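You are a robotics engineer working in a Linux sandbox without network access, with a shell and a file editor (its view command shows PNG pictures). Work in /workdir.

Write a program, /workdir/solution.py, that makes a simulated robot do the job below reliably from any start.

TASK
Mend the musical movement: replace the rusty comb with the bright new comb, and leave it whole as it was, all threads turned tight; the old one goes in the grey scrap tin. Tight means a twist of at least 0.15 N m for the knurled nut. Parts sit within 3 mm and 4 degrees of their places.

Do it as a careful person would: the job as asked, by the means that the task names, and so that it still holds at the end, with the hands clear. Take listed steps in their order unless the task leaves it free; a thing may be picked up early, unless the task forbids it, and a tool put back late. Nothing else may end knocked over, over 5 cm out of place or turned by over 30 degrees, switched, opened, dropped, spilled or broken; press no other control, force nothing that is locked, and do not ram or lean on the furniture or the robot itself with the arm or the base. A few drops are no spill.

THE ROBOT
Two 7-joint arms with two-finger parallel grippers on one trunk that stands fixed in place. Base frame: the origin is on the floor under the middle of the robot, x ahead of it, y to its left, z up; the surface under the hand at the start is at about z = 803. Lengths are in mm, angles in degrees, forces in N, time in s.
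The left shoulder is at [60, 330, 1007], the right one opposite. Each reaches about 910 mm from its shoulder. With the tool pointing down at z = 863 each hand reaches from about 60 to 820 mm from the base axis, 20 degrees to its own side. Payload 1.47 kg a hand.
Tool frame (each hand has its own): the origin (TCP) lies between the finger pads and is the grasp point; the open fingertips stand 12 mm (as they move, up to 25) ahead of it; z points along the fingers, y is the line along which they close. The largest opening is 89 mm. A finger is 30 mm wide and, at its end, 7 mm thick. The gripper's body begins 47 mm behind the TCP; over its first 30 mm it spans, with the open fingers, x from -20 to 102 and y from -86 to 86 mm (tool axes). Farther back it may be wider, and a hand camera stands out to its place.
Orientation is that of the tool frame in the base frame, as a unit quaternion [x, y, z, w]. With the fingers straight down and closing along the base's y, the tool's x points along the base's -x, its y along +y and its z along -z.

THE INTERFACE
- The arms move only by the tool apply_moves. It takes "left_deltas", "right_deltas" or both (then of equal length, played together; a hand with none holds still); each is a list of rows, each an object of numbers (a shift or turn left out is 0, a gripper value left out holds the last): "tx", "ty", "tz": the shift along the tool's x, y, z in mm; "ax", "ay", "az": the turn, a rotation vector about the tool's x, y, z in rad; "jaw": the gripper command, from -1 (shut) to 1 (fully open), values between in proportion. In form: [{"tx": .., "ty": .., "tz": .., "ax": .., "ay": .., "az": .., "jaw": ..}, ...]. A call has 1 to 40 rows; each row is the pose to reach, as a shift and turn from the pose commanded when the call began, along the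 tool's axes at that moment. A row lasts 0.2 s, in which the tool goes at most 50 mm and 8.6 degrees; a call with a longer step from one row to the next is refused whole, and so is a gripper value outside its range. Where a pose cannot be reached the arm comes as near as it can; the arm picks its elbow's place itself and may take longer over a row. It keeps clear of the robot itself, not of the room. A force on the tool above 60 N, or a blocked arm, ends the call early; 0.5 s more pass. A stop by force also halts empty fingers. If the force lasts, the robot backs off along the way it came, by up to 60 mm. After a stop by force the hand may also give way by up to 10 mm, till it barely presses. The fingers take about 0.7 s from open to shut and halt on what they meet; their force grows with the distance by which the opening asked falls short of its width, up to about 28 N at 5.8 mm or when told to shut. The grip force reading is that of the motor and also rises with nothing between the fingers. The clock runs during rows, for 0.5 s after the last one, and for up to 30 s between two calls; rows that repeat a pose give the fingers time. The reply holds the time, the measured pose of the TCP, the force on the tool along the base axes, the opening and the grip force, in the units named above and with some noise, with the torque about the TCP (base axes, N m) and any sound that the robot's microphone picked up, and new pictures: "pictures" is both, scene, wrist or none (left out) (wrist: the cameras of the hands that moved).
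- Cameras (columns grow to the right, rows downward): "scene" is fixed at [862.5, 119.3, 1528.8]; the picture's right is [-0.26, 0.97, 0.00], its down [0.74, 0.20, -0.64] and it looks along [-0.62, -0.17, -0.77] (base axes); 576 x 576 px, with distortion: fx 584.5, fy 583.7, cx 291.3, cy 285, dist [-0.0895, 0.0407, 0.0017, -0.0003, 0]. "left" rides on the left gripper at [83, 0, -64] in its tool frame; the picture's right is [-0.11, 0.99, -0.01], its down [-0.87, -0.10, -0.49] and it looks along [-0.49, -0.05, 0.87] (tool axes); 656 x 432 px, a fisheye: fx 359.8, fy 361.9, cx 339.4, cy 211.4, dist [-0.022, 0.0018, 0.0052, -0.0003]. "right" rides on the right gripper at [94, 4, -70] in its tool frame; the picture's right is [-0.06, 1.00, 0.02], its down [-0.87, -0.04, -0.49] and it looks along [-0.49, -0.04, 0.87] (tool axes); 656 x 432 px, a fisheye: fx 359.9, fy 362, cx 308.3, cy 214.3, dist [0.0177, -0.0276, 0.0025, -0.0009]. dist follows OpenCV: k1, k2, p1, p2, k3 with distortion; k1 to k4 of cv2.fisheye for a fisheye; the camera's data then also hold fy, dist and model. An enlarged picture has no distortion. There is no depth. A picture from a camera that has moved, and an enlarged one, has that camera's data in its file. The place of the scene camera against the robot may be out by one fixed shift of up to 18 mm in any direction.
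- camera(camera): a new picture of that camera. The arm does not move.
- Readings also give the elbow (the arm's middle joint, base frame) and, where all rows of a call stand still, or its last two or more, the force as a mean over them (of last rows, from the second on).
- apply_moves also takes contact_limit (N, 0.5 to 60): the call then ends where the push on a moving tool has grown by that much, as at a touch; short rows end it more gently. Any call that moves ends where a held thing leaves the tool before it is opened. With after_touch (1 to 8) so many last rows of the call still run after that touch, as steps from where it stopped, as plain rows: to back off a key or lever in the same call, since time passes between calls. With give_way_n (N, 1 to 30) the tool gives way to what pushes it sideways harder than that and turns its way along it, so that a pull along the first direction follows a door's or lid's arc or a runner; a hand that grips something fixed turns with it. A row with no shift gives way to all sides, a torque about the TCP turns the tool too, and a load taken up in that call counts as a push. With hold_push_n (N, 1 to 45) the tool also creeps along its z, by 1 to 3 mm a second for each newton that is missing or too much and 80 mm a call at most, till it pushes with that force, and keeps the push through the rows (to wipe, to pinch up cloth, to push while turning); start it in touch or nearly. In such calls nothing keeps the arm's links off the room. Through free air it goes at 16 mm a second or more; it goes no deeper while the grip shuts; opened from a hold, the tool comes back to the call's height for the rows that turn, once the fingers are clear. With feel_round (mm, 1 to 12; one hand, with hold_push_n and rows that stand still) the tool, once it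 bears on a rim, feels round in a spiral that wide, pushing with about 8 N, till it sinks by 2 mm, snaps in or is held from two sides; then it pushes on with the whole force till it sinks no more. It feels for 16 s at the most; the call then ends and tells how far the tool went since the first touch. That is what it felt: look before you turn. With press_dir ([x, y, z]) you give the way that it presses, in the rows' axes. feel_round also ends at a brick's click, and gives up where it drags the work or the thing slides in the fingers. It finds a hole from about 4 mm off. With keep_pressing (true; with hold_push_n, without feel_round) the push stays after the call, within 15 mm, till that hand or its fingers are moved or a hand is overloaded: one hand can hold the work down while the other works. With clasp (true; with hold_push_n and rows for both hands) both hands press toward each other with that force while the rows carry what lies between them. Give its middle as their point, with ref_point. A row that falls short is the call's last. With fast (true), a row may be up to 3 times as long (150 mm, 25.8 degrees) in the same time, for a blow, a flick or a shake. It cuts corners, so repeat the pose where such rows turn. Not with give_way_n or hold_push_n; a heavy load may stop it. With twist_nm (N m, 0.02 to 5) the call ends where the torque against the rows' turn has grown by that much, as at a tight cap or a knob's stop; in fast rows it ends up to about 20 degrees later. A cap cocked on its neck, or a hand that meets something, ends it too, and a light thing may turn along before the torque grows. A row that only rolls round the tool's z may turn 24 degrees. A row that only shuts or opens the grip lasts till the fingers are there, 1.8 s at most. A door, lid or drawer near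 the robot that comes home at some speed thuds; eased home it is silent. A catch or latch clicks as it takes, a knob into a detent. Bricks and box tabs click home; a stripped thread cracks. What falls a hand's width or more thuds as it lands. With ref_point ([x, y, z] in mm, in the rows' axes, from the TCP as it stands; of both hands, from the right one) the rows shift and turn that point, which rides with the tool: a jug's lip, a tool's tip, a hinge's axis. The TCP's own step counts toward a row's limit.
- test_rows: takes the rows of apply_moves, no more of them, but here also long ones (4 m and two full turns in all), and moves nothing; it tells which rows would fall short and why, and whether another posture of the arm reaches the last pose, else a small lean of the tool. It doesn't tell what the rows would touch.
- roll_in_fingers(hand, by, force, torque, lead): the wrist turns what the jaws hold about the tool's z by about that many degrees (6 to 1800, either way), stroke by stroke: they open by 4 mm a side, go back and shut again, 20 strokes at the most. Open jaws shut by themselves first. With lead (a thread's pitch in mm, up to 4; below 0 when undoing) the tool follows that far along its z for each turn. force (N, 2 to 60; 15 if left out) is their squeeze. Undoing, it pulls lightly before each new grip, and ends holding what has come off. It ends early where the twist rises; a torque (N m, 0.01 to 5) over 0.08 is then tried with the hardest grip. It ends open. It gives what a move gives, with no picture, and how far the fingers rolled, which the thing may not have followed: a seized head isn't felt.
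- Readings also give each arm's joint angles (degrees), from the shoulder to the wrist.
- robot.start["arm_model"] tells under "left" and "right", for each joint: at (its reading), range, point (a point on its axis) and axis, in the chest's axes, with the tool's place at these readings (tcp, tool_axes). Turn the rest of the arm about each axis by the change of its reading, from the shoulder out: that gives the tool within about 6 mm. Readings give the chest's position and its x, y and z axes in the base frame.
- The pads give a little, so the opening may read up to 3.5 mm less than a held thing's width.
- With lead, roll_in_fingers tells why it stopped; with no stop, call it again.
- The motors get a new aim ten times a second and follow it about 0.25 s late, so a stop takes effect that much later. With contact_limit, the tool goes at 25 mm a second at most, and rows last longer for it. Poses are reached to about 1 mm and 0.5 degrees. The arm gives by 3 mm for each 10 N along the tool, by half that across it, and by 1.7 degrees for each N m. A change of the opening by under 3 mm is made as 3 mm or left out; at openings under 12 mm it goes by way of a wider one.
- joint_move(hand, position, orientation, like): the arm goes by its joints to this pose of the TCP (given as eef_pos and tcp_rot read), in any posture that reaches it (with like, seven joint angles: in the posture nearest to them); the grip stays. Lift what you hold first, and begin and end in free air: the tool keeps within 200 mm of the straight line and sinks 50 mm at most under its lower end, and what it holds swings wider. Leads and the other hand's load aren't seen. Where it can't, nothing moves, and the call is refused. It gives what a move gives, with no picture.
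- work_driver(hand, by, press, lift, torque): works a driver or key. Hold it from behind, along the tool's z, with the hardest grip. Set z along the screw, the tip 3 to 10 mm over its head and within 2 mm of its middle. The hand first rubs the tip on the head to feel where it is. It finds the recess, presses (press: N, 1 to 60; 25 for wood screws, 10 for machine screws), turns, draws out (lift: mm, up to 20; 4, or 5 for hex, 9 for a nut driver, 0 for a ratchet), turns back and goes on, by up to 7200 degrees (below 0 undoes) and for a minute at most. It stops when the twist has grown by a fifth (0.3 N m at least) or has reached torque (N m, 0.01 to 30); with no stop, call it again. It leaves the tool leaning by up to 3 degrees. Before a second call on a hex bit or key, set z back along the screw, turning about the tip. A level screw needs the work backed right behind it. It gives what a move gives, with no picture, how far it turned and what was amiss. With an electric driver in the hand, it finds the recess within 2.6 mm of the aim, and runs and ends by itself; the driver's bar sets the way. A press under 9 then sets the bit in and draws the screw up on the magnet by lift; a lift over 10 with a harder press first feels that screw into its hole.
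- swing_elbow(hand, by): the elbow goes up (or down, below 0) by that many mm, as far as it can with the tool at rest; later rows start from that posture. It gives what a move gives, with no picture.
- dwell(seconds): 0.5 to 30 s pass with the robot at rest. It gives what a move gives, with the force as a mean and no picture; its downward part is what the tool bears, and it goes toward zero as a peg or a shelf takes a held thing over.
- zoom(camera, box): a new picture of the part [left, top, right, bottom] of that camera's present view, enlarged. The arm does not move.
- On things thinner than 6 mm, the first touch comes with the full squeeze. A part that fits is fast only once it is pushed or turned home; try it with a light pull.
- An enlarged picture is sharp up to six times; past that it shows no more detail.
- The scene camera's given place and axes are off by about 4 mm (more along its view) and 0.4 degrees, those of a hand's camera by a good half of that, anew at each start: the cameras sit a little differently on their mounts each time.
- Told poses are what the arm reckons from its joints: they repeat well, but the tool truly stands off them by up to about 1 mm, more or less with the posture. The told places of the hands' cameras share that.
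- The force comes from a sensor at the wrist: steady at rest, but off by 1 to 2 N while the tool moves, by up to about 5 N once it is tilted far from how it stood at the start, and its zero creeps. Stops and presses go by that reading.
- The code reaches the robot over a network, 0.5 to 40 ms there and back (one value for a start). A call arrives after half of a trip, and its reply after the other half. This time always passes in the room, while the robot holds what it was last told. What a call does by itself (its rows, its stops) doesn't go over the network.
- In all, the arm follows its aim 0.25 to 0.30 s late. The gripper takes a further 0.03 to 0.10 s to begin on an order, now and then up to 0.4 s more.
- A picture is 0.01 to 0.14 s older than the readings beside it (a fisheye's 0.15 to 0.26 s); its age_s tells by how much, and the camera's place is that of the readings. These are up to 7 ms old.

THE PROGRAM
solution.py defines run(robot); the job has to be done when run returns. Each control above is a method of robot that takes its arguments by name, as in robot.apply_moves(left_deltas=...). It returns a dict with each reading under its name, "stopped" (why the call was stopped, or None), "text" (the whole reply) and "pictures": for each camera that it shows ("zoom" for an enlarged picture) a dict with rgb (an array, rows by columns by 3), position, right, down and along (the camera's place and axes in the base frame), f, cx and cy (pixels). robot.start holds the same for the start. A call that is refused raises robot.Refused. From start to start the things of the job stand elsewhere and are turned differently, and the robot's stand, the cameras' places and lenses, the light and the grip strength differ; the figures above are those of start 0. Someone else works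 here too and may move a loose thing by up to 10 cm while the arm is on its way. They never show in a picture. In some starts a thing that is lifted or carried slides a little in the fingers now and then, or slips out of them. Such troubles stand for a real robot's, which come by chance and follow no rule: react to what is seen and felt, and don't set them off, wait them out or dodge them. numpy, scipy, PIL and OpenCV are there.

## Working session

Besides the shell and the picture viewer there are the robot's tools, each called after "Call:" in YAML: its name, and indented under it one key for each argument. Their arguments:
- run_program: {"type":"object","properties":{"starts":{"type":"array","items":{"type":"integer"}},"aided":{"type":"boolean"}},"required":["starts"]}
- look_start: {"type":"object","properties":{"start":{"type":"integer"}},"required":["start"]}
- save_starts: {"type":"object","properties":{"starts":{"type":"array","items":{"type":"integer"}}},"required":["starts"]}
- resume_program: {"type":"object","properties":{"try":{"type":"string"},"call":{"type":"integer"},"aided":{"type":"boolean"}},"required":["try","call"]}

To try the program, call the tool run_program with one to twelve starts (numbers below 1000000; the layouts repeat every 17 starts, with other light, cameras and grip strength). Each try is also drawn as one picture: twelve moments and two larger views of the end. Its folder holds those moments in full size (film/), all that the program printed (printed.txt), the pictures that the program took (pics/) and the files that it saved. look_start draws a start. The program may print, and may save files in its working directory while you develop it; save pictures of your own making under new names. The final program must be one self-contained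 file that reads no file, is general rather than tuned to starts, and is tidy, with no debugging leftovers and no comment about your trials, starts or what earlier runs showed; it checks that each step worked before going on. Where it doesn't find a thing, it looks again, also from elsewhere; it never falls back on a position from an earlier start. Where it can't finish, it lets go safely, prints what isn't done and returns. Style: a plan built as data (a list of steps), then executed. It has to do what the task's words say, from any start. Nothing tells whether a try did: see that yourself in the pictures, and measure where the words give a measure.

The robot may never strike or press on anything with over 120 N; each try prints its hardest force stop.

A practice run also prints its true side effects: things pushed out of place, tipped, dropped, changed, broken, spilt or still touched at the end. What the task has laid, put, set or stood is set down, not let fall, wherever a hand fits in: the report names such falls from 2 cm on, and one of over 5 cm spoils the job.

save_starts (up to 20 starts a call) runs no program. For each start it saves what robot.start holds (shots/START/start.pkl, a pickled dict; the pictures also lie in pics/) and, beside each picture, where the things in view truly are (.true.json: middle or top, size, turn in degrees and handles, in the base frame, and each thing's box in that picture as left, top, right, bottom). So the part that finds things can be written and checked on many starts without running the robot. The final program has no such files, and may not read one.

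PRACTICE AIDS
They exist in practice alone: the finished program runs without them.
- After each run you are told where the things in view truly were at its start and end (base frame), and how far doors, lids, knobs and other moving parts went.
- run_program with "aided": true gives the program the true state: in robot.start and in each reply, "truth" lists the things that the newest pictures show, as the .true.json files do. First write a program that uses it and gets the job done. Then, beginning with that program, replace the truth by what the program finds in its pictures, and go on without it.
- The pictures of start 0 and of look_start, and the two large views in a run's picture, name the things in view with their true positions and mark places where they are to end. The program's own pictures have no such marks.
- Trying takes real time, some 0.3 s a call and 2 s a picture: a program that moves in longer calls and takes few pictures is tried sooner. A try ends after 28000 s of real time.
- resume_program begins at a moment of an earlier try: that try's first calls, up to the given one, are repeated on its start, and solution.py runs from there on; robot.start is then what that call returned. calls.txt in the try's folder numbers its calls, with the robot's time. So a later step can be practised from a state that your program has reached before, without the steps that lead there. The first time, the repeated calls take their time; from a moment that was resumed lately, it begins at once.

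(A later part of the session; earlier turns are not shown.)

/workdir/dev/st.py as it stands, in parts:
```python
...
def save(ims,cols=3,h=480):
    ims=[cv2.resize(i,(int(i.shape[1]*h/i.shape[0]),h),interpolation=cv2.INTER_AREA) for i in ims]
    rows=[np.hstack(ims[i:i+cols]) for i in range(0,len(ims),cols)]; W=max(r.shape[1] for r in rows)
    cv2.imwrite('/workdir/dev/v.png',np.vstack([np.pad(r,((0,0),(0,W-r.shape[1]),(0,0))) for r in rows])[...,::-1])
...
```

```bash
cd /workdir/dev; wc -l parts/*; cat parts/80_mender.py
```

```text
  145 parts/10_geometry.py
  176 parts/30_camera.py
  249 parts/35_arm.py
  171 parts/40_things.py
   95 parts/50_table.py
  335 parts/60_bench.py
  179 parts/70_reach.py
  508 parts/80_mender.py
   55 parts/90_plan.py
 1913 total


# ----------------------------------------------------------------- the work

SURVEY_ROUNDS = (((440, 100), (750, 100), (720, 320), (470, 320)),
                 ((330, 40), (600, 20), (620, 480), (330, 480)))
PITCH, STROKE, ENTRY = 0.8, 264.0, 14.0
TIGHT, SURELY_TIGHT = 0.165, 0.21     # N m, with a margin for the noise of the reading
FEELING_ROUND = ((0, 0), (-1, 0), (1, 0), (0, 1.2), (0, -1.2), (-2.2, 0), (2.2, 0),
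                 (1.5, 1.5), (-1.5, -1.5), (1.5, -1.5), (-1.5, 1.5))
NUT_BIAS = -0.6                       # along the tool's x: a nut finds its stud best from that side


class Mender:
    """The skills that the steps of the plan call on."""

    def __init__(self, robot):
        self.arms = [Arm(robot, side) for side in ("left", "right")]
        self.bench = Bench()

    # Moving about

    def use(self, arm):
        for other in self.arms:
            if other is not arm:
                other.rest()
        arm.get_ready()

    def nearest_arm(self, point):
        return min(self.arms, key=lambda arm: (not arm.held, np.linalg.norm(point - arm.shoulder)))

    def travel(self, arm, goal):
        """Brings the hand and its load to a pose, or as near above it as the things there allow."""
        self.use(arm)
        table, relief = self.bench.table, self.bench.relief(12)
        load = [arm.held.local(lattice(arm.held.limits, 13))] if arm.held else []
        points = np.concatenate([hand_points(arm.opening), *load])
        way = [arm.aim] + arm.line(arm.aim, goal, 22)
        gaps = [table.clearance(relief, np.concatenate([pose(points), arm.wrist_points(pose)])) for pose in way]
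        needs = np.array([pose.p[2] + max(0, 12 - gap) for pose, gap in zip(way, gaps)])
        arch = np.minimum(np.maximum.accumulate(needs), np.maximum.accumulate(needs[::-1])[::-1])
        way = [pose.at_height(z) for pose, z in zip(way, ndimage.maximum_filter1d(arch, 3))]
        way = [arm.aim] + [arm.drawn_in(pose, FULL_STRETCH + 3) for pose in
                           (way[0], *way, way[-1], *[goal.at_height(needs[-1])] * 3)]
        arm.follow([pose for a, b in zip(way, way[1:]) for pose in arm.line(a, b, 30)])

    def rise(self, arm):
        self.use(arm)
        self.travel(arm, arm.aim)

    # Looking

    def overlook(self, arm, point, radius):
        """A view from higher up of the table around a point."""
        point = np.array([point[0], point[1], self.bench.table.z])
        pose = Pose(point + UP * 190, arm.aim.R) if arm.held else arm.facing(point, 300)
        self.travel(arm, arm.drawn_in(pose))
        return arm.look(point + grid([-radius, radius], [-radius, radius], [20]))

    def look_round(self, part, point, radius, least_fit):
        """Looks from three sides for a part near a point; tells whether it is there."""
        table, arm, views = self.bench.table, self.nearest_arm(point), []
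        point, span = np.array([point[0], point[1], table.z]), radius + 0.7 * part.limits[1, 0]
        for roll, lean in ((0, 30), (-90, 0), (90, 0)):
            self.travel(arm, arm.drawn_in(arm.facing(point + UP * 25, 280 if part.shape is COVER else 220, roll, lean)))
            arm.set_jaws(FULL_OPENING)
            views.append(arm.look(point + grid([-span, span], [-span, span], [0, 60])))
        return self.bench.recognise_tumbled(views, part, point, radius, least_fit)

    def stations(self, point):
        """Points on the table around a point, the nearest first."""
        table = self.bench.table
        points = point + sorted(grid(range(-300, 301, 150), range(-300, 301, 150), [0]), key=np.linalg.norm)[:21]
        far = np.min([np.linalg.norm((points - arm.shoulder)[:, :2], axis=1) for arm in self.arms], 0)
        return points[(table.at(table.inland, points) > -70) & (far < 950) & (points[:, 0] > 200)]

    def search_level(self, thing, stations):
        """Looks for a thing that stands on the table; tells whether it is found."""
        bench, yaw = self.bench, thing.pose.yaw
        for point in stations:
            view = self.overlook(self.nearest_arm(point), point, 110 + 0.6 * thing.limits[1, 0])
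            if bench.recognise(view, thing, [level([*point[:2], bench.table.z], yaw)], 125,
                               60 if thing is bench.movement else 180):
                return True
        return False

    def search(self, thing):
        """Looks for a thing that is not where it was, in widening steps."""
        stations, is_part = self.stations(thing.middle), thing.name in self.bench.parts
        if not thing.lost and self.search_level(thing, stations[:1] if is_part else stations):
            return
        last_seen = thing.pose, thing.carrier
        for point in stations if is_part else []:
            glimpsed = self.look_round(thing, point, 100, CLEAR_FIT - 0.05)
            thing.lost = not (glimpsed and self.look_round(thing, thing.middle, 28, CLEAR_FIT))
            if not thing.lost:
                return
            thing.rest_at(*last_seen)
        raise Trouble(f"the {thing.name} is not to be seen")

    def find_if_lost(self, thing):
        if thing.lost and thing.carrier not in self.arms:
            self.search(thing)

    def locate(self, arm, thing):
        """Looks at a thing from where the hand is; tells whether it is seen there, else searches for it."""
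        bench = self.bench
        base = thing.carrier or thing
        view = arm.look(base.surroundings(18))
        if not bench.recognise(view, base):
            self.search(base)
        elif base is thing:
            return not bench.is_overturned(view, thing)
        elif bench.recognise_seated(view, thing):
            return True
        else:
            thing.lost = True
            self.search(thing)
        return False

    def survey(self):
        bench, comb, views = self.bench, self.bench.parts["new comb"], []
        for stations in SURVEY_ROUNDS:
            for arm in self.arms:
                self.use(arm)
                arm.set_jaws(FULL_OPENING)
                shots = []
                for x, y in stations:
                    arm.move(arm.drawn_in(arm.facing([x, y * arm.outward, ROUGH_TABLE_HEIGHT], 430)))
                    shots.append((arm.look(), arm.pose))
                views += arm.calibrate(*zip(*shots))
            if all(bench.discover(views, thing, ROUGH_TABLE_HEIGHT) for thing in (bench.tin, comb)):
                z = 0.3 * bench.triangulate(views, bench.tin) + 0.7 * bench.triangulate(views, comb)
                if bench.discover(views, bench.movement, z):
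                    bench.table = Table(views, z, (bench.movement, bench.tin, comb))
                    return bench.lay_table_at(z)
        raise Trouble("the movement, the new comb and the tin are not all to be seen")

    def touch_table(self):
        bench, probe = self.bench, Thing("fingertip", NUT)
        choice = Room(bench, probe).choose(self.arms, usual_grips(probe)[:1], bench.free_spots(probe))
        if not choice:
            raise Trouble("no bare table is within reach")
        arm, grip, spot = choice
        arm.set_jaws(15)
        self.travel(arm, (spot @ grip.tool).shifted(UP * 18))
        if not arm.bear_on(arm.pose.p[2] - tips_ahead(15) - bench.table.z + 12):
            bench.table.shun(spot.p, 70)
            raise Trouble("the table is not where it seemed to be")
        bench.lay_table_at(arm.pose.p[2] - tips_ahead(arm.opening))

    def measure_movement(self):
        movement = self.bench.movement
        for offset in ([0, 0, 0], [-40, 0, 0], [0, 40, 0]):
            view = self.overlook(self.nearest_arm(movement.pose.p), movement.pose.p + offset, 125)
            if self.bench.measure_movement(view):
                return
        raise Trouble("the movement is not seen clearly")

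    # Taking and putting

    def hover(self, arm, thing, grip):
        """Brings open fingers over a thing."""
        self.use(arm)
        arm.set_jaws(grip.opening)
        tool = thing.pose @ grip.tool
        self.travel(arm, tool.shifted(way_out(tool) * ENTRY))

    def still_there(self, arm, thing):
        expected = thing.pose
        return self.locate(arm, thing) and expected.distance_to(thing.pose) < 8

    def line_up(self, arm, tool, tolerance):
        above = tool.at_height(arm.aim.p[2])
        arm.move(above)
        arm.settle(above, tolerance)

    def close_on(self, arm, thing, grip):
        """Lowers the fingers around a thing and shuts them; gives the tool's pose."""
        tool, arm.grip = thing.pose @ grip.tool, grip
        entry = tool.shifted(way_out(tool) * ENTRY)
        self.bench.misses.append(tool)
        self.line_up(arm, entry, 1.0)
        trim = arm.aim.p[2] - arm.pose.p[2]
        if arm.feel_along([entry.shifted(UP * trim), tool.shifted(UP * trim)], 4):
            if arm.pose.p[2] > tool.p[2] + 2.5:
                raise Trouble(f"the fingers met something on their way to the {thing.name}")
            tool = tool.at_height(max(tool.p[2], arm.pose.p[2] + 0.6))
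        arm.settle(tool, 0.6)
        self.shut_on(arm, thing)
        self.bench.misses.pop()
        return tool

    def shut_on(self, arm, thing):
        arm.idle_twist = arm.reading("moment")[2]
        arm.set_jaws(0)
        if not max(1.5, arm.grip.width - 3.5) < arm.opening < arm.grip.width + 2.5:
            raise Trouble(f"the fingers did not close on the {thing.name}")

    def lift(self, arm, thing):
        """Draws a gripped thing gently up, until it is clear of what is under and beside it."""
        table = self.bench.table
        thing.rest_at(thing.pose, arm)
        arm.held = thing
        if not thing.lost:
            self.bench.gauge(arm.look(thing.surroundings(14)), thing)
        relief = self.bench.relief(2, strangers=False)
        for _ in range(3):
            if not arm.feel(UP * max(1, 5 - table.clearance(relief, thing.pose(lattice(thing.limits, 4)))), 7, 3):
                return
        raise Trouble(f"the {thing.name} does not come free")

    def plan_pick(self, thing, goals):
        """The arm and the usual grip with which a thing can go straight to one of the goals, or None."""
        self.find_if_lost(thing)
        room = Room(self.bench, thing)
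        grips = room.usual_grips()
        return room.choose(self.arms, grips, goals(thing)) if grips else None

    def retrieve(self, thing, goals, either_way=False):
        """Picks a thing up however it lies, and sets it down at a goal, as nearly upright as can be."""
        choice = Room(self.bench, thing).any_grip(self.arms, goals(thing), either_way)
        if not choice:
            raise Trouble(f"the {thing.name} lies where the fingers cannot take it")
        arm, grip = choice
        thing.lost = True
        self.hover(arm, thing, grip)
        self.close_on(arm, thing, grip)
        self.lift(arm, thing)
        self.set_down(arm, goals, either_way)

    def take(self, thing, goals):
        """Picks a thing up for these goals; it goes by way of a free spot where its usual grip cannot do."""
        for _ in range(8):
            if thing.carrier in self.arms:
                arm = thing.carrier
                if not thing.lost and Room(self.bench, thing).choose([arm], [present_grip(arm)], goals(thing)):
                    return arm
                self.set_down(arm, self.halfway)
            choice = self.plan_pick(thing, goals) or self.plan_pick(thing, self.halfway)
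            if not choice:
                self.retrieve(thing, self.halfway)
                continue
            arm, grip, _ = choice
            self.hover(arm, thing, grip)
            if self.still_there(arm, thing):
                self.close_on(arm, thing, grip)
                self.lift(arm, thing)
        raise Trouble(f"the {thing.name} cannot be brought to its place")

    def halfway(self, thing):
        """Free spots that cost the less, the better both arms reach them."""
        return [(R, points, costs + 5 * np.maximum(
            0, np.max([np.linalg.norm((points - arm.shoulder)[:, :2], axis=1) for arm in self.arms], 0) - 660))
            for R, points, costs in self.bench.free_spots(thing)]

    def carry_over(self, arm, goals):
        """Brings a held thing over the best of the goals, and gives that one."""
        choice = Room(self.bench, arm.held).choose([arm], [present_grip(arm)], goals)
        if not choice:
            raise Trouble(f"no place for the {arm.held.name} is within reach")
        _, grip, goal = choice
        self.travel(arm, goal @ grip.tool)
        return goal

    def carry_over_seat(self, arm):
        """Brings a held part over its seat, with its grip and the movement seen afresh; gives the seat."""
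        bench, part, movement, just_found = self.bench, arm.held, self.bench.movement, False
        for _ in range(5):
            seat, expected = self.carry_over(arm, bench.seats(part)), movement.pose
            if not bench.recognise_held(arm.look(part.surroundings(14)), part):
                part.lost = True
                raise Trouble(f"the {part.name} is not seen clearly between the fingers")
            if not (bench.recognise(arm.look(movement.surroundings(14)), movement) or just_found):
                self.search(movement)
                just_found = True
            elif expected.distance_to(movement.pose) < 10:
                return movement.pose @ expected.inverse() @ seat
        raise Trouble("the movement is not seen under the hand")

    def lower(self, arm, goal, tolerance=1.5):
        """Lowers the held thing until it bears on something; gives its height over the goal."""
        thing = arm.held
        self.line_up(arm, goal @ thing.local.inverse(), tolerance)
        met = arm.bear_on(thing.pose.p[2] - goal.p[2] + 5)
        return thing.pose.p[2] - goal.p[2] if met else -np.inf

    def release(self, arm):
        """Opens the fingers and draws them away."""
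        arm.set_jaws(arm.grip.opening)
        arm.grip = None
        if way_out(arm.aim)[2] < 0.99:
            arm.feel(way_out(arm.aim) * 2 * ENTRY, 8, 4)
        self.rise(arm)

    def let_go(self, arm, pose, carrier=None):
        thing, arm.held = arm.held, None
        thing.rest_at(pose, carrier)
        self.release(arm)

    def set_down(self, arm, goals, either_way=False):
        """Sets a held thing down at one of the goals and looks how it lies."""
        thing = arm.held
        turns = attitudes(thing, present_grip(arm), either_way) if thing.lost else [(0, np.eye(3))]
        for _ in range(4):
            goal = self.carry_over(arm, tipped(goals(thing), thing, turns))
            height = self.lower(arm, goal)
            if -8 < height < 14:
                if thing.lost:
                    self.let_go(arm, goal)
                    return self.search(thing)
                self.let_go(arm, level([*goal.p[:2], thing.corners(goal)[:, 2].min()], goal.yaw))
                return self.locate(arm, thing)
            self.bench.table.shun(goal.p, 30 if height > 0 else 70 + thing.limits[1, 1])
        raise Trouble(f"no firm place is found for the {thing.name}")

    # Turning the nuts

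    def over_nut(self, nut, roll):
        """The arm for a nut on its stud, and the tool's pose that grips it."""
        arm = self.nearest_arm(nut.pose.p)
        return arm, downward(nut.pose.p + UP * (NUT.grip[0] + tips_ahead(nut.width)), arm.bearing(nut.pose.p) + roll)

    def grip_nut(self, nut, roll):
        for _ in range(5):
            arm, tool = self.over_nut(nut, roll)
            if arm.stretch(tool.shifted(UP * 25)) > FULL_STRETCH + 3:
                raise Trouble(f"the {nut.name} is out of reach")
            grip = Grip(nut.pose.inverse() @ tool, nut.width, NUT.grip[2])
            self.hover(arm, nut, grip)
            if self.still_there(arm, nut):
                return arm, self.close_on(arm, nut, grip)
        raise Trouble(f"the {nut.name} is not seen under the fingers")

    def regrip(self, arm, nut, tool):
        arm.set_jaws(nut.width + 9)
        back = arm.screwing(arm.roll(tool) - arm.roll(arm.aim), 23.5, 0)
        arm.follow(back + arm.line(back[-1], tool, 5))
        arm.settle(tool, 0.7)
        self.shut_on(arm, nut)

    def draw_nearer(self):
        """Slides the movement by its nearer nut until both studs are within easy reach."""
        bench = self.bench
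        for _ in range(4):
            reaches = []
            for nut in (part for part in bench.carried_by(bench.movement) if part.shape is NUT):
                arm, tool = self.over_nut(nut, 0)
                reaches.append((arm.stretch(tool.shifted(UP * 30)), arm, nut))
            stretch, far_arm, far_nut = max(reaches, key=first)
            if stretch < FULL_STRETCH - 4:
                return
            arm, _ = self.grip_nut(min(reaches, key=first)[2], 0)
            arm.feel(unit((far_arm.shoulder - far_nut.pose.p) * [1, 1, 0]) * min(25, stretch - EASY_STRETCH + 8), 20)
            self.release(arm)
            self.locate(arm, bench.movement)
        raise Trouble("the movement cannot be brought within reach")

    def unscrew(self, name):
        nut = self.bench.parts[name]
        if nut.carrier is not self.bench.movement:
            return
        self.draw_nearer()
        arm, tool = self.grip_nut(nut, -STROKE / 2)
        arm.move(arm.aim.shifted(-UP * 3))        # pressed down, the movement does not turn along
        arm.follow(arm.screwing(48, 6, PITCH))
        arm.move(arm.aim.shifted(UP * 3))
        for _ in range(14):
            arm.follow(arm.screwing(STROKE / 2 - arm.roll(arm.aim), 23.5, PITCH), twist_nm=0.16)
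            end = arm.aim
            if not arm.feel(UP * 4, 3, 0.6):
                nut.rest_at(nut.pose.at_height(arm.pose.p[2] - tips_ahead(nut.width) - NUT.grip[0]), nut.carrier)
                return self.lift(arm, nut)
            arm.move(end)
            tool = tool.at_height(end.p[2])
            self.regrip(arm, nut, tool)
        raise Trouble(f"the {name} does not come off")

    def tighten(self, name):
        nut, movement = self.bench.parts[name], self.bench.movement
        arm, tool = self.grip_nut(nut, STROKE / 2)
        lowest, twist = tool.p[2] - nut.local.p[2] + nut.seat.p[2], None
        for _ in range(14):
            arm.move(arm.aim.shifted(-UP))
            seated = arm.play(arm.screwing(-STROKE / 2 - arm.roll(arm.aim), 12, PITCH), twist_nm=0.07)
            tool = tool.at_height(max(lowest, tool.p[2] - PITCH * STROKE / 360))
            self.regrip(arm, nut, tool)
            twist = self.pull_tight(arm) if seated else None
            if twist is not None:
                nut.rest_at(movement.pose @ nut.seat, movement)
                break
        self.release(arm)
        if twist is None or twist < TIGHT:
            raise Trouble(f"the {name} does not come tight")
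        if self.locate(arm, nut) and nut.local.p[2] > nut.seat.p[2] + 2:
            raise Trouble(f"the {name} is fast but not down on the bar")

    def pull_tight(self, arm):
        """Turns a seated nut on in small steps, pressing the movement down so that it stays put.

        It ends when the twist is high enough or has had time to get there; gives that twist,
        or None if the nut still runs freely.
        """
        twists, highest, firm_steps = [0.0] * 3, 0.0, 0
        arm.move(arm.aim.shifted(-UP * 5))
        for _ in range(40):
            arm.follow(arm.screwing(-2.5, 2.5, PITCH))
            twists.append(arm.reading("moment")[2] - arm.idle_twist)
            highest = max(highest, np.mean(twists[-4:]))
            firm_steps += highest > 0.12
            if highest >= SURELY_TIGHT or firm_steps > 9:
                break
        arm.move(arm.aim.shifted(UP * 5))
        return highest if firm_steps else None

    # Whole steps

    def parking(self, thing):
        """Free spots; a nut leaves the best one for the clamp bar, which needs more room."""
        bench, bar = self.bench, self.bench.parts["clamp bar"]
        spots, kept = bench.free_spots(thing), None
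        if thing.shape is NUT and bar.carrier:
            kept = Room(bench, bar).choose(self.arms, usual_grips(bar), bench.free_spots(bar))
        return [(R, points, costs + 300 * (outside(points, kept[2], bar.limits) < 50))
                for R, points, costs in spots] if kept else spots

    def set_aside(self, name):
        part = self.bench.parts[name]
        for _ in range(6):
            self.find_if_lost(part)
            if part.carrier:
                self.set_down(self.take(part, self.parking), self.parking)
            elif self.plan_pick(part, self.halfway):
                return
            else:
                self.retrieve(part, self.halfway)
        raise Trouble(f"the {name} does not come to stand on the table")

    def scrap(self, name):
        bench, comb = self.bench, self.bench.parts[name]
        for _ in range(5):
            at_hand = comb.carrier or self.plan_pick(comb, self.halfway)
            if comb.carrier not in self.arms:
                self.search(bench.tin)
                if bench.lies_in_tin(comb):
                    return
            if at_hand:
                arm = self.take(comb, bench.spots_in_tin)
                self.carry_over(arm, bench.spots_in_tin(comb))
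                self.locate(arm, bench.tin)
                self.set_down(arm, bench.spots_in_tin)
            else:
                self.retrieve(comb, lambda thing: bench.spots_in_tin(thing) + [
                    (R, points, costs + 600) for R, points, costs in self.halfway(thing)], either_way=True)
        raise Trouble(f"the {name} does not lie in the tin")

    def seat(self, arm):
        """Lowers a held part onto its seat, feeling round where it does not go down at once."""
        part, movement = arm.held, self.bench.movement
        home = {NUT: 7.0, COVER: 4.5}.get(part.shape, 4.0)
        for offset in np.add(FEELING_ROUND, [NUT_BIAS * (part.shape is NUT), 0]):
            seat = self.carry_over_seat(arm)
            height = self.lower(arm, seat.shifted(arm.aim.R @ [*offset, 0] * [1, 1, 0]), 0.45)
            stud_tops = movement.pose.p[2] + STUD_TOP * part.scale[2]
            if part.shape not in (NUT, COVER) and height > home and part.pose.p[2] < stud_tops - 5:
                arm.bear_on(height + 2, 7)        # it is on the studs and rubs
                height = part.pose.p[2] - seat.p[2]
            if -4 < height < home:
                return self.let_go(arm, movement.pose @ part.seat, movement)
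            arm.feel(UP * max(4, stud_tops + 6 - part.pose.p[2]), 12, 3)
        raise Trouble(f"the {part.name} does not go down onto its seat")

    def fit(self, name):
        bench, part = self.bench, self.bench.parts[name]
        for _ in range(4):
            self.find_if_lost(part)
            if part.carrier is bench.movement and part.sits_true():
                return
            arm = self.take(part, bench.seats)
            self.seat(arm)
            if not self.locate(arm, part):
                part.lost = True
        raise Trouble(f"the {name} does not sit true")

    def withdraw(self):
        for arm in self.arms:
            arm.rest()

    def recover(self):
        """Frees the hands after something went wrong; what is still held stays in hand."""
        for arm in self.arms:
            if arm.grip and not arm.held:
                self.release(arm)
            elif self.bench.table and not arm.resting:
                self.rise(arm)

    def empty_hands(self):
        for arm in self.arms:
            if arm.held:
                self.set_down(arm, self.bench.free_spots)

    def open_hands(self):
        """Lowers what is still held onto whatever is under it, and lets go."""
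        for arm in self.arms:
            if arm.held:
                arm.bear_on(arm.pose.p[2] - self.bench.table.z)
                self.let_go(arm, arm.held.pose)
        self.recover()
```

```bash
cd /workdir/dev; cat parts/40_things.py parts/70_reach.py
```

```text
# ------------------------------------------------------------------- things
# Each shape has its origin in its underside and its length along x. The parts of the
# movement share one scale, which is measured at the start.

STUD_X, STUD_Y, STUD_TOP = 26.65, -23.8, 68.0
COMB_SEAT, COMB_HEIGHT, BAR_HEIGHT, NUT_HEIGHT, COVER_SEAT = 39.0, 11.3, 7.6, 13.3, 21.8
BAR_SEAT, NUT_SEAT = COMB_SEAT + COMB_HEIGHT, COMB_SEAT + COMB_HEIGHT + BAR_HEIGHT
STEEL, BRASS, RUST = (-0.33, 1.0), (-9.0, -0.3), (-2.0, -0.1)     # ranges of log(blue / red)


@dataclass(eq=False)
class Shape:
    edges: np.ndarray       # what it is recognised by while it lies upright
    boxes: list             # the room that it takes
    faces: list             # its plain faces, each a normal and some points
    hue: tuple              # what the uppermost of them looks like
    period: float           # it looks the same when turned by this much
    grip: tuple = ()        # height of the fingertips, width between the pads, opening to come with
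    low_edges: tuple = ()   # further edges, which help once it has tumbled
    tumbles: tuple = ()     # pitches and rolls at which it may come to lie
    holds: tuple = ()       # other ways to grip it: a middle, and the span from pad to pad
    twins: str = ""         # it looks the same after half a turn about each of these axes
    clear: bool = False     # whether the first box can be seen through


def holes(z, radius):
    return np.concatenate([circle(x, 0, z, radius, 14) for x in (-STUD_X, STUD_X)])


def sides(limits):
    """The plain parts of the six sides of a block with holes for the studs."""
    faces = []
    for axis, end in grid(range(3), [0, 1]).astype(int):
        patch = limits + [[2], [-2]]
        patch[:, axis] = limits[end, axis]
        points = lattice(patch, 4)
        faces.append(((2 * end - 1) * np.eye(3)[axis], points[abs(abs(points[:, 0]) - STUD_X) > 5]))
    return faces


def rings(*heights_and_radii):
    return np.concatenate([circle(0, 0, z, radius, 16)[:, 0] for z, radius in heights_and_radii])


def holds_along(y, z, span):
    return [((x, y, z), span) for x in (0, -16, 16, -32, 32)]


def holds_around(z, width):
    return [((0, 0, z), turn("z", yaw) @ [width, 0, 0]) for yaw in range(0, 180, 15)]


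def comb_shape(hue):
    def teeth(z):
        return [segment([-39, 30.5, z], [39, 30.5, z]), *(segment([x, 16, z], [x, 29, z], 2) for x in (-40.5, 40.5))]

    def back(z):
        return [rectangle(-41.65, 41.65, -10.35, 10.35, z, 3, 1), holes(z, 3.0)]

    boxes = [box(-41.7, 41.7, -10.35, 10.35, 0, COMB_HEIGHT), box(-40.5, 40.5, 10, 30.5, 1.6, 3.5)]
    return Shape(np.concatenate(back(COMB_HEIGHT) + teeth(3.5)), boxes, sides(boxes[0]), hue, 360, (4.2, 20.7, 32),
                 (*back(0), *teeth(1.6), uprights(41.65, 10.35, COMB_HEIGHT)),
                 (*grid(range(-27, 28, 9), range(0, 360, 18)), (-90, 0), (90, 0)),
                 (*holds_along(0, 7.5, (0, 20.7, 0)), *holds_along(10, 2.5, (0, 40.9, 0)), ((0, 0, 5.6), (83.3, 0, 0)),
                  *holds_along(-4, 5.65, (0, 0, COMB_HEIGHT)), *holds_along(24, 2.55, (0, 0, 1.9))))


NUT = Shape(np.concatenate([circle(0, 0, NUT_HEIGHT, 11.2, 36), circle(0, 0, NUT_HEIGHT, 2.63, 18)]),
            [box(-10, 10, -10, 10, 4.3, NUT_HEIGHT), box(-5.5, 5.5, -5.5, 5.5, 0, 4.3)],
            [(UP, rings((NUT_HEIGHT, 5.5), (NUT_HEIGHT, 8.5))), (-UP, rings((4.3, 8.8), (0, 4.5)))], BRASS, 0,
            (3.0, 22.5, 34), (circle(0, 0, 4.3, 11.2, 36), circle(0, 0, 0, 6.3, 24), circle(0, 0, 0, 2.63, 31),
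                              circle(0, 0, NUT_HEIGHT, 2.63, 13)),
            grid([0], range(0, 181, 15)), (*holds_around(8.8, 22.5), ((0, 0, 6.65), (0, 0, NUT_HEIGHT))))
BAR = Shape(np.concatenate([rectangle(-37.9, 37.9, -7.6, 7.6, BAR_HEIGHT, 3, 1), holes(BAR_HEIGHT, 3.0)]),
            [box(-38, 38, -7.6, 7.6, 0, BAR_HEIGHT)], sides(box(-38, 38, -7.6, 7.6, 0, BAR_HEIGHT)), BRASS, 180,
            (0.8, 15.2, 27),
            (rectangle(-37.9, 37.9, -7.6, 7.6, 0, 3, 1), holes(0, 3.0), uprights(37.9, 7.6, BAR_HEIGHT)),
            (*grid(range(-45, 46, 9), range(-72, 91, 18)), (90, 0)),
            (*holds_along(0, 4, (0, 15.2, 0)), *holds_along(0, 3.8, (0, 0, BAR_HEIGHT)), ((0, 0, 4), (76, 0, 0))),
            "xyz")
COVER = Shape(np.concatenate([rectangle(-79.5 - w, 79.5 + w, -46.5 - w, 46.5 + w, z, 10, 4)
                              for w in (-0.7, 0.7) for z in (1.7, 60.0)] + [circle(0, 0, 75.0, 9.9, 24)]),
              [box(-80, 80, -47, 47, 0, 61), box(-9, 9, -9, 9, 61, 76)],
              [(UP, grid([-4, 4], [-4, 4], [76]))], BRASS, 180, (64.0, 18.6, 38),
              (uprights(80, 47, 60, 10), circle(0, 0, 75.0, 9.9, 23)),
              grid(range(-35, 36, 7), range(-110, 111, 10)), holds_around(73, 18.6), "z", True)
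MOVEMENT = Shape(np.concatenate([rectangle(-75.8, 75.8, -42.6, 42.6, 25.3, 4, 2),
                                 rectangle(-92.9, 92.9, -58.7, 58.7, 20.0, 8, 5)]),
                 [box(-93, 93, -59, 59, 0, 20), box(-76, 76, -43, 43, 20, 25.3), box(-38, 38, -32, -16, 25, COMB_SEAT),
                  box(-52, 52, 6, 29, 25, 54), box(-70, -52, 3, 32, 25, 57), box(60, 70, 16, 30, 25, 55),
                  *(box(x - 2, x + 2, STUD_Y - 2, STUD_Y + 2, COMB_SEAT, STUD_TOP) for x in (-STUD_X, STUD_X))],
                 [(UP, grid([-66, 66], [-34, -20, -6], [25.3]))], BRASS, 360)
TIN = Shape(np.concatenate([rectangle(-66.7 + w, 66.7 - w, -48.2 + w, 48.2 - w, 21, 6, 9) for w in (0, 2.8)]),
            [box(-68, 68, -50, 50, 0, 3), *(box(-68, 68, side * 44, side * 50, 0, 21) for side in (-1, 1)),
             *(box(side * 62, side * 68, -50, 50, 0, 21) for side in (-1, 1))],
            [(UP, grid([-52, 0, 52], [-36, 36], [12]))], STEEL, 180)


class Thing:
    """A thing on the table, on its seat in the movement or in a hand."""

    def __init__(self, name, shape, seat=None):
        self.name, self.shape, self.seat_point = name, shape, seat
        self.scale, self.carrier, self.local, self.lost = np.ones(3), None, None, False

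    @property
    def pose(self):
        return self.carrier.pose @ self.local if self.carrier else self.local

    @property
    def seat(self):
        return Pose(np.multiply(self.seat_point, self.scale))

    @property
    def edges(self):
        return self.shape.edges * self.scale

    @property
    def all_edges(self):
        return np.concatenate([self.shape.edges, *self.shape.low_edges]) * self.scale

    @property
    def width(self):
        return self.shape.grip[1] * self.scale[1]

    @property
    def limits(self):
        corners = np.concatenate(self.shape.boxes) * self.scale
        return np.array([corners.min(0), corners.max(0)])

    @property
    def middle(self):
        return self.pose(self.limits.mean(0))

    @property
    def finger_room(self):
        span = self.shape.grip[2] / 2 + 12
        return box(-14, 14, -span, span, 0, 10)

    def sits_true(self):
        """Whether a part on the movement is well within the limits for its place."""
        return np.hypot(*(self.local.p - self.seat.p)[:2]) < 2.2 and abs(wrap(2 * self.local.yaw)) < 2 * 2.0

    def twin_nearest(self, pose):
        """Of the poses that look like this one, the one least turned from the last known."""
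        centre = Pose(self.limits.mean(0))
        twins = [pose @ centre @ Pose(R=turn(axis, 180)) @ centre.inverse() for axis in self.shape.twins]
        return min([pose, *twins], key=self.pose.angle_to)

    def rest_at(self, pose, carrier=None):
        self.carrier, self.local = carrier, carrier.pose.inverse() @ pose if carrier else pose

    def solids(self, pose=None, opaque=False):
        return [(pose or self.pose, b * self.scale) for b in self.shape.boxes[int(opaque and self.shape.clear):]]

    def corners(self, pose=None):
        return np.concatenate([frame(grid(*b.T)) for frame, b in self.solids(pose)])

    def surroundings(self, margin):
        return self.pose(grid(*(self.limits + np.outer([-margin, margin], [1, 1, 0])).T))

    def hue(self, view, pose):
        points = pose(max(self.shape.faces, key=lambda face: pose.R[2] @ face[0])[1] * self.scale)
        colours = view.colours(points[None])[0][view.sees(points)] + 0.02
        return np.median(np.log(colours[:, 2] / colours[:, 0])) if len(colours) else np.nan

    def has_its_hue(self, view, pose):
        low, high = self.shape.hue
        return low < self.hue(view, pose) < high


# ------------------------------------------------------ choosing how to grip

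# The ways that up may point in the frame of a tool that leans forward, back or aside.
TOOL_UPS = np.array([(downward([0, 0, 0], 0, lean).R @ turn("x", aside))[2]
                     for lean, aside in grid(range(-30, 64, 3), range(-54, 55, 6))])
TOOL_UPS = TOOL_UPS[TOOL_UPS[:, 2] < -0.44]
TOOL_TILTS = np.degrees(np.arccos(-TOOL_UPS[:, 2]))
LINE_OF_SIGHT = np.linspace([88, 0, -66], [45, 0, -20], 6)
SAMPLE_RANKS = np.arange(14) ** 3 // 3 + 3 * np.arange(14)


@dataclass(eq=False)
class Grip:
    tool: Pose              # in the frame of the thing
    width: float            # between the pads
    opening: float          # to come and to go with
    cost: float = 0.0


def way_out(tool):
    """The steepest way up between the pads."""
    return unit(UP - tool.R[2, 1] * tool.R[:, 1])


def usual_grips(thing):
    """Grips from above on an upright thing."""
    round_grip = thing.shape is NUT or thing.shape is COVER
    leans = (0, 15, 30, 42, 50, 62) if thing.shape is COVER else (0,)
    grips = []
    for yaw, lean in grid(np.arange(0, 360, 20 if round_grip else 180), leans):
        tool = downward([0, 0, 0], yaw, lean)
        low_corner = [-15 * max(0, 1 - lean / 35), 0, thing.shape.grip[0] * thing.scale[2]]
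        shift = turn("z", yaw) @ low_corner - tool([-15, 0, tips_ahead(thing.width)])
        grips.append(Grip(tool.shifted(shift), thing.width, thing.shape.grip[2], 2 * lean))
    return grips


def present_grip(arm):
    return Grip(arm.held.local.inverse(), arm.grip.width, arm.grip.opening)


def attitude_costs(thing, grip, either_way):
    """For each lean of the tool: the cost of setting the gripped thing down so, the less the more upright."""
    corners = hand_points(grip.opening, 300)
    hand = (corners @ TOOL_UPS.T - np.where(corners[:, 2:] < -35, 5, 0)).min(0)
    drop = np.maximum(0, (grip.tool.inverse()(thing.all_edges[::2, 0]) @ TOOL_UPS.T).min(0) - hand)
    cosine = np.clip(TOOL_UPS @ grip.tool.R[2], -1, 1)
    return 6 * np.degrees(np.arccos(abs(cosine) if either_way else cosine)) + TOOL_TILTS + 10 * drop + 2 * drop ** 2


def attitudes(thing, grip, either_way):
    """Good turns, with their costs, in which to set a gripped thing down; the tool leans less from one to the next."""
    costs, options = attitude_costs(thing, grip, either_way), []
    for index in {np.argmin(np.where(TOOL_TILTS < limit, costs, np.inf)) for limit in (90, 50, 25)}:
        up = grip.tool.R @ TOOL_UPS[index]
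        options.append((costs[index], turn("y", -np.degrees(np.arcsin(up[0]))) @ turn("x", heading(up[[2, 1]]))))
    return options


def tipped(goals, thing, turns):
    """Goals for an upright thing, changed for one that is turned."""
    centre, points = thing.limits.mean(0), thing.all_edges[:, 0]
    return [(R @ A, spots + R @ ((centre - A @ centre) * [1, 1, 0]) + UP * max(0, -np.min(points @ A[2])), costs + cost)
            for cost, A in turns for R, spots, costs in goals]


def effort(arm, pose):
    """How awkward tool poses of one orientation are for an arm; infinite where it cannot work in them."""
    outward = unit((pose.p - arm.shoulder) * [1, 1, 0])
    roll = np.abs(wrap(pose.spin()[0] - heading(outward.T)))
    stretch = arm.stretch(pose.shifted(UP * 30))
    lean_out = outward @ unit(pose.R[:, 2] * [1, 1, 0])
    cost = (0.2 * roll + 3 * np.maximum(0, abs(stretch - 445) - 155) + 2 * np.maximum(0, 300 - pose.p[..., 0])
            + pose.tilt * np.interp(lean_out, [-1, -0.3, 0.6], [9, 3, 0]) + 12 * np.maximum(0, 28 - arm.bend(pose)))
    cost = cost + 10 * np.maximum(0, -arm.outward * heading(outward.T) - 48)      # across the trunk
    for unreached in arm.unreached:
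        cost = cost + 300 * (np.linalg.norm(pose.p - unreached.p, axis=-1) < 80) * (pose.angle_to(unreached) < 40)
    possible = (LEAST_STRETCH < stretch) & (stretch < FULL_STRETCH) & (roll < FULL_ROLL - 0.8 * pose.tilt)
    return np.where(possible, cost, np.inf)


class Room:
    """The room that a hand has among all things but one."""

    def __init__(self, bench, thing):
        self.bench, self.thing, self.table = bench, thing, bench.table
        self.wide, self.close = bench.relief(8, thing), bench.relief(2, thing)
        self.known = [bench.relief(margin, thing, strangers=False) for margin in (-1, 2)]

    def crowding(self, arm, tool, opening, fingers=True):
        """The cost of coming close to other things, or of their hiding the fingers from the camera."""
        hand = hand_points(opening)
        body = np.concatenate([tool(hand[hand[:, 2] < -35]), tool(LINE_OF_SIGHT), arm.wrist_points(tool)])
        lack = self.table.at(self.wide, body) + 4 - body[:, 2]
        if fingers:
            lack = np.r_[lack, self.table.at(self.close, tool(hand)) - 1 - tool(hand)[:, 2]]
        return 300 + 5 * lack.max() + 3 * np.sum(lack > 0) if lack.max() > 0 else 0

    def blocking(self, grip):
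        """The cost of what is in the fingers' way to a grip, or has been; infinite where they cannot get there."""
        tool = self.thing.pose @ grip.tool
        hand = tool(np.concatenate([hand_points(grip.opening), hand_points(grip.opening, 3.5, -5)]))
        swept = np.concatenate([hand + way_out(tool) * back for back in (0, 7, 14)])
        hit, near = (max(0, -self.table.clearance(relief, swept)) for relief in self.known)
        hit = max(hit, -gap_to(swept, self.thing.solids()).min())
        misses = sum(tool.distance_to(miss) < 7 and np.abs(np.diag(tool.R.T @ miss.R)).min() > 0.95
                     for miss in self.bench.misses)
        return np.inf if hit > 2.5 or misses > 1 else 120 * hit + 15 * min(near, 10) + 200 * misses

    def usual_grips(self):
        """The usual grips that can be had."""
        if self.thing.carrier:
            return usual_grips(self.thing)
        grips = usual_grips(self.thing) if self.bench.stands_on_table(self.thing) else []
        return [replace(grip, cost=grip.cost + self.blocking(grip)) for grip in grips]

    def grips_at(self, middle, span):
        """Grips across a span, from all sides that lie open: a list for each orientation of the tool."""
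        width, pose = np.linalg.norm(span), self.thing.pose
        opening = min(FULL_OPENING, round(width) + 8)
        base = 1.5 * abs(middle[0]) + np.interp(width, [3, 7, 45, 79, 86], [60, 0, 0, 80, 400])
        for across in (unit(span), -unit(span)):
            sideways = unit(np.cross(pose.R[2] + 1e-6, across))
            for lean in range(-30, 61, 10):
                R = np.transpose([sideways, across, np.cross(sideways, across)]) @ turn("y", lean)
                tool, grips = pose @ Pose(R=R), []
                for aside, depth in grid([-10, -5, 0, 5, 10], [0, 2, 3.5, 6]) if tool.R[2, 2] < -0.48 else []:
                    inside = Pose(middle - R @ [aside, 0, tips_ahead(width) - depth], R)
                    cost = base + tool.tilt + 100 * abs(tool.R[2, 1]) + 0.3 * aside ** 2 + 2.5 * (6 - depth) ** 2
                    if (pose @ inside)(hand_points(round(width), 300))[:, 2].min() > self.table.z + 0.3:
                        grips.append(Grip(inside, width, opening, cost))
                if grips:
                    yield grips

    def any_grip(self, arms, goals, either_way):
        """The best arm and grip for lifting a thing as it lies and turning it upright at a goal, or None."""
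        thing, options = self.thing, []
        for hold in thing.shape.holds:
            for grips in self.grips_at(*np.multiply(hold, thing.scale)):
                efforts = [(effort(arm, thing.pose @ grips[0].tool), arm) for arm in arms]
                for grip in grips if np.isfinite(min(efforts, key=first)[0]) else []:
                    cost = grip.cost + attitude_costs(thing, grip, either_way).min()
                    options += [(cost + more, arm, grip) for more, arm in efforts]

        def in_the_way(arm, grip):
            return self.blocking(grip) + self.crowding(arm, thing.pose @ grip.tool, grip.opening, fingers=False)

        def dead_end(arm, grip):
            return 0 if self.choose([arm], [grip], tipped(goals, thing, attitudes(thing, grip, either_way))) else np.inf

        return cheapest(options, in_the_way, dead_end)

    def choose(self, arms, grips, goals):
        """The best arm, grip and goal for moving the thing, or None."""
        thing, movement, options = self.thing, self.bench.movement, []
        for arm in arms:
            for grip in grips:
                cost = grip.cost
                if thing.local and thing.carrier is not arm:
                    tool = thing.pose @ grip.tool
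                    cost = cost + effort(arm, tool) + self.crowding(arm, tool, grip.opening, fingers=False)
                for R, points, costs in goals if np.isfinite(cost) else []:
                    totals = cost + costs + effort(arm, Pose(points, R) @ grip.tool)
                    options += [(totals[i], arm, grip, Pose(points[i], R)) for i in np.argsort(totals)[
                        SAMPLE_RANKS[SAMPLE_RANKS < np.isfinite(totals).sum()]]]
        return cheapest(options, lambda arm, grip, goal: self.crowding(
            arm, goal @ grip.tool, grip.opening, outside(goal.p, movement.pose, movement.limits) > 0))


def cheapest(options, *surcharges):
    """The option whose cost is least once the surcharges, which take long to reckon, are added; or None."""
    best = (np.inf,)
    for cost, *option in sorted(options, key=first)[:3000]:
        for surcharge in surcharges:
            cost = cost + surcharge(*option) if cost < best[0] else np.inf
        best = min(best, (cost, *option), key=first)
    return best[1:] or None
```

```bash
cd /workdir; ls runs/032_start209/pics | grep png | tail -32 | tr '\n' ' '; python3 -c "
from PIL import Image
import glob
fs=['runs/032_start219/pics/%d_zoom.png'%n for n in (283,288,295,298,302,305,308,312)]
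W=Image.new('RGB',(1600,800))
for i,f in enumerate(fs):
    im=Image.open(f); im.thumbnail((400,400)); W.paste(im,(i%4*400,i//4*400))
W.save('dev/v.png')
"
```

```text
883_zoom.png 886_zoom.png 892_zoom.png 895_zoom.png 898_zoom.png 904_zoom.png 907_zoom.png 910_zoom.png 914_zoom.png 917_zoom.png 920_zoom.png 923_zoom.png 926_zoom.png 929_zoom.png 935_zoom.png 938_zoom.png 941_zoom.png 947_zoom.png 950_zoom.png 953_zoom.png 960_zoom.png 963_zoom.png 966_zoom.png 970_zoom.png 973_zoom.png 976_zoom.png 979_zoom.png 982_zoom.png 985_zoom.png 988_zoom.png 991_zoom.png 994_zoom.png 
```

View /workdir/dev/v.png

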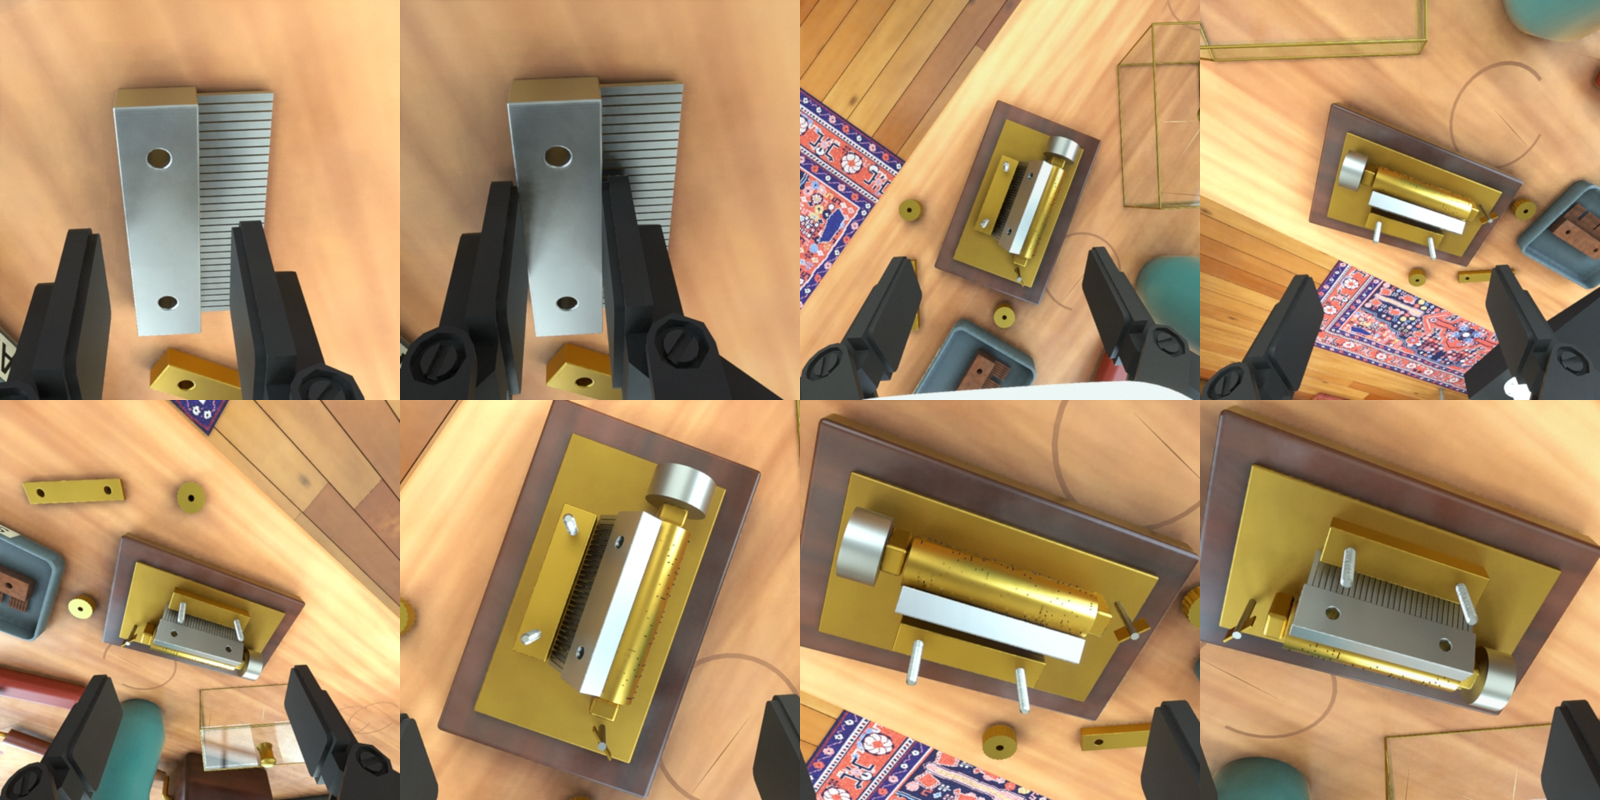

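```bash
cd /workdir; ls runs/032_start209/pics | grep png | tr '\n' ' ' | sed 's/_zoom.png//g' | cut -c1-900; grep -c . runs/032_start209/calls.txt; tail -1 runs/032_start209/calls.txt
```

```text
000_left.png 000_right.png 000_scene.png 011_left.png 013_left.png 016_left.png 018_left.png 026_right.png 028_right.png 031_right.png 033_right.png 046 050 055 066 070 1001 1004 1007 1013 1016 1019 1022 1025 1028 1034 1037 1040 1044 1047 1050 1056 1059 1062 1065 1068 1071 1077 1080 1083 1090 1093 1096 1102 1105 1108 1111 1114 1117 1120 1123 1126 1132 1135 1138 1145 1148 1151 1157 1160 1163 1167 1170 1173 1176 1179 1182 1185 1188 1191 1198 1201 1204 1210 1213 1216 1219 1222 1225 1231 1234 1237 1240 1243 1246 1253 1256 1259 1262 1265 1268 1274 1277 1280 1286 1289 1292 1298 1301 1304 1308 1311 1314 1317 1320 1323 1329 1332 1335 1341 1344 1347 1353 1356 1359 149 159 162 242 250 257 261 270 272 275 279 283 290 292 295 300 310 313 317 320 323 326 343 346 349 352 356 359 378 381 385 388 391 394 417 420 423 426 429 433 436 439 442 449 452 455 461 464 468 471 474 477 484 487 490 493 496 499 506 
1287
1287 3439.6 s apply_moves
```

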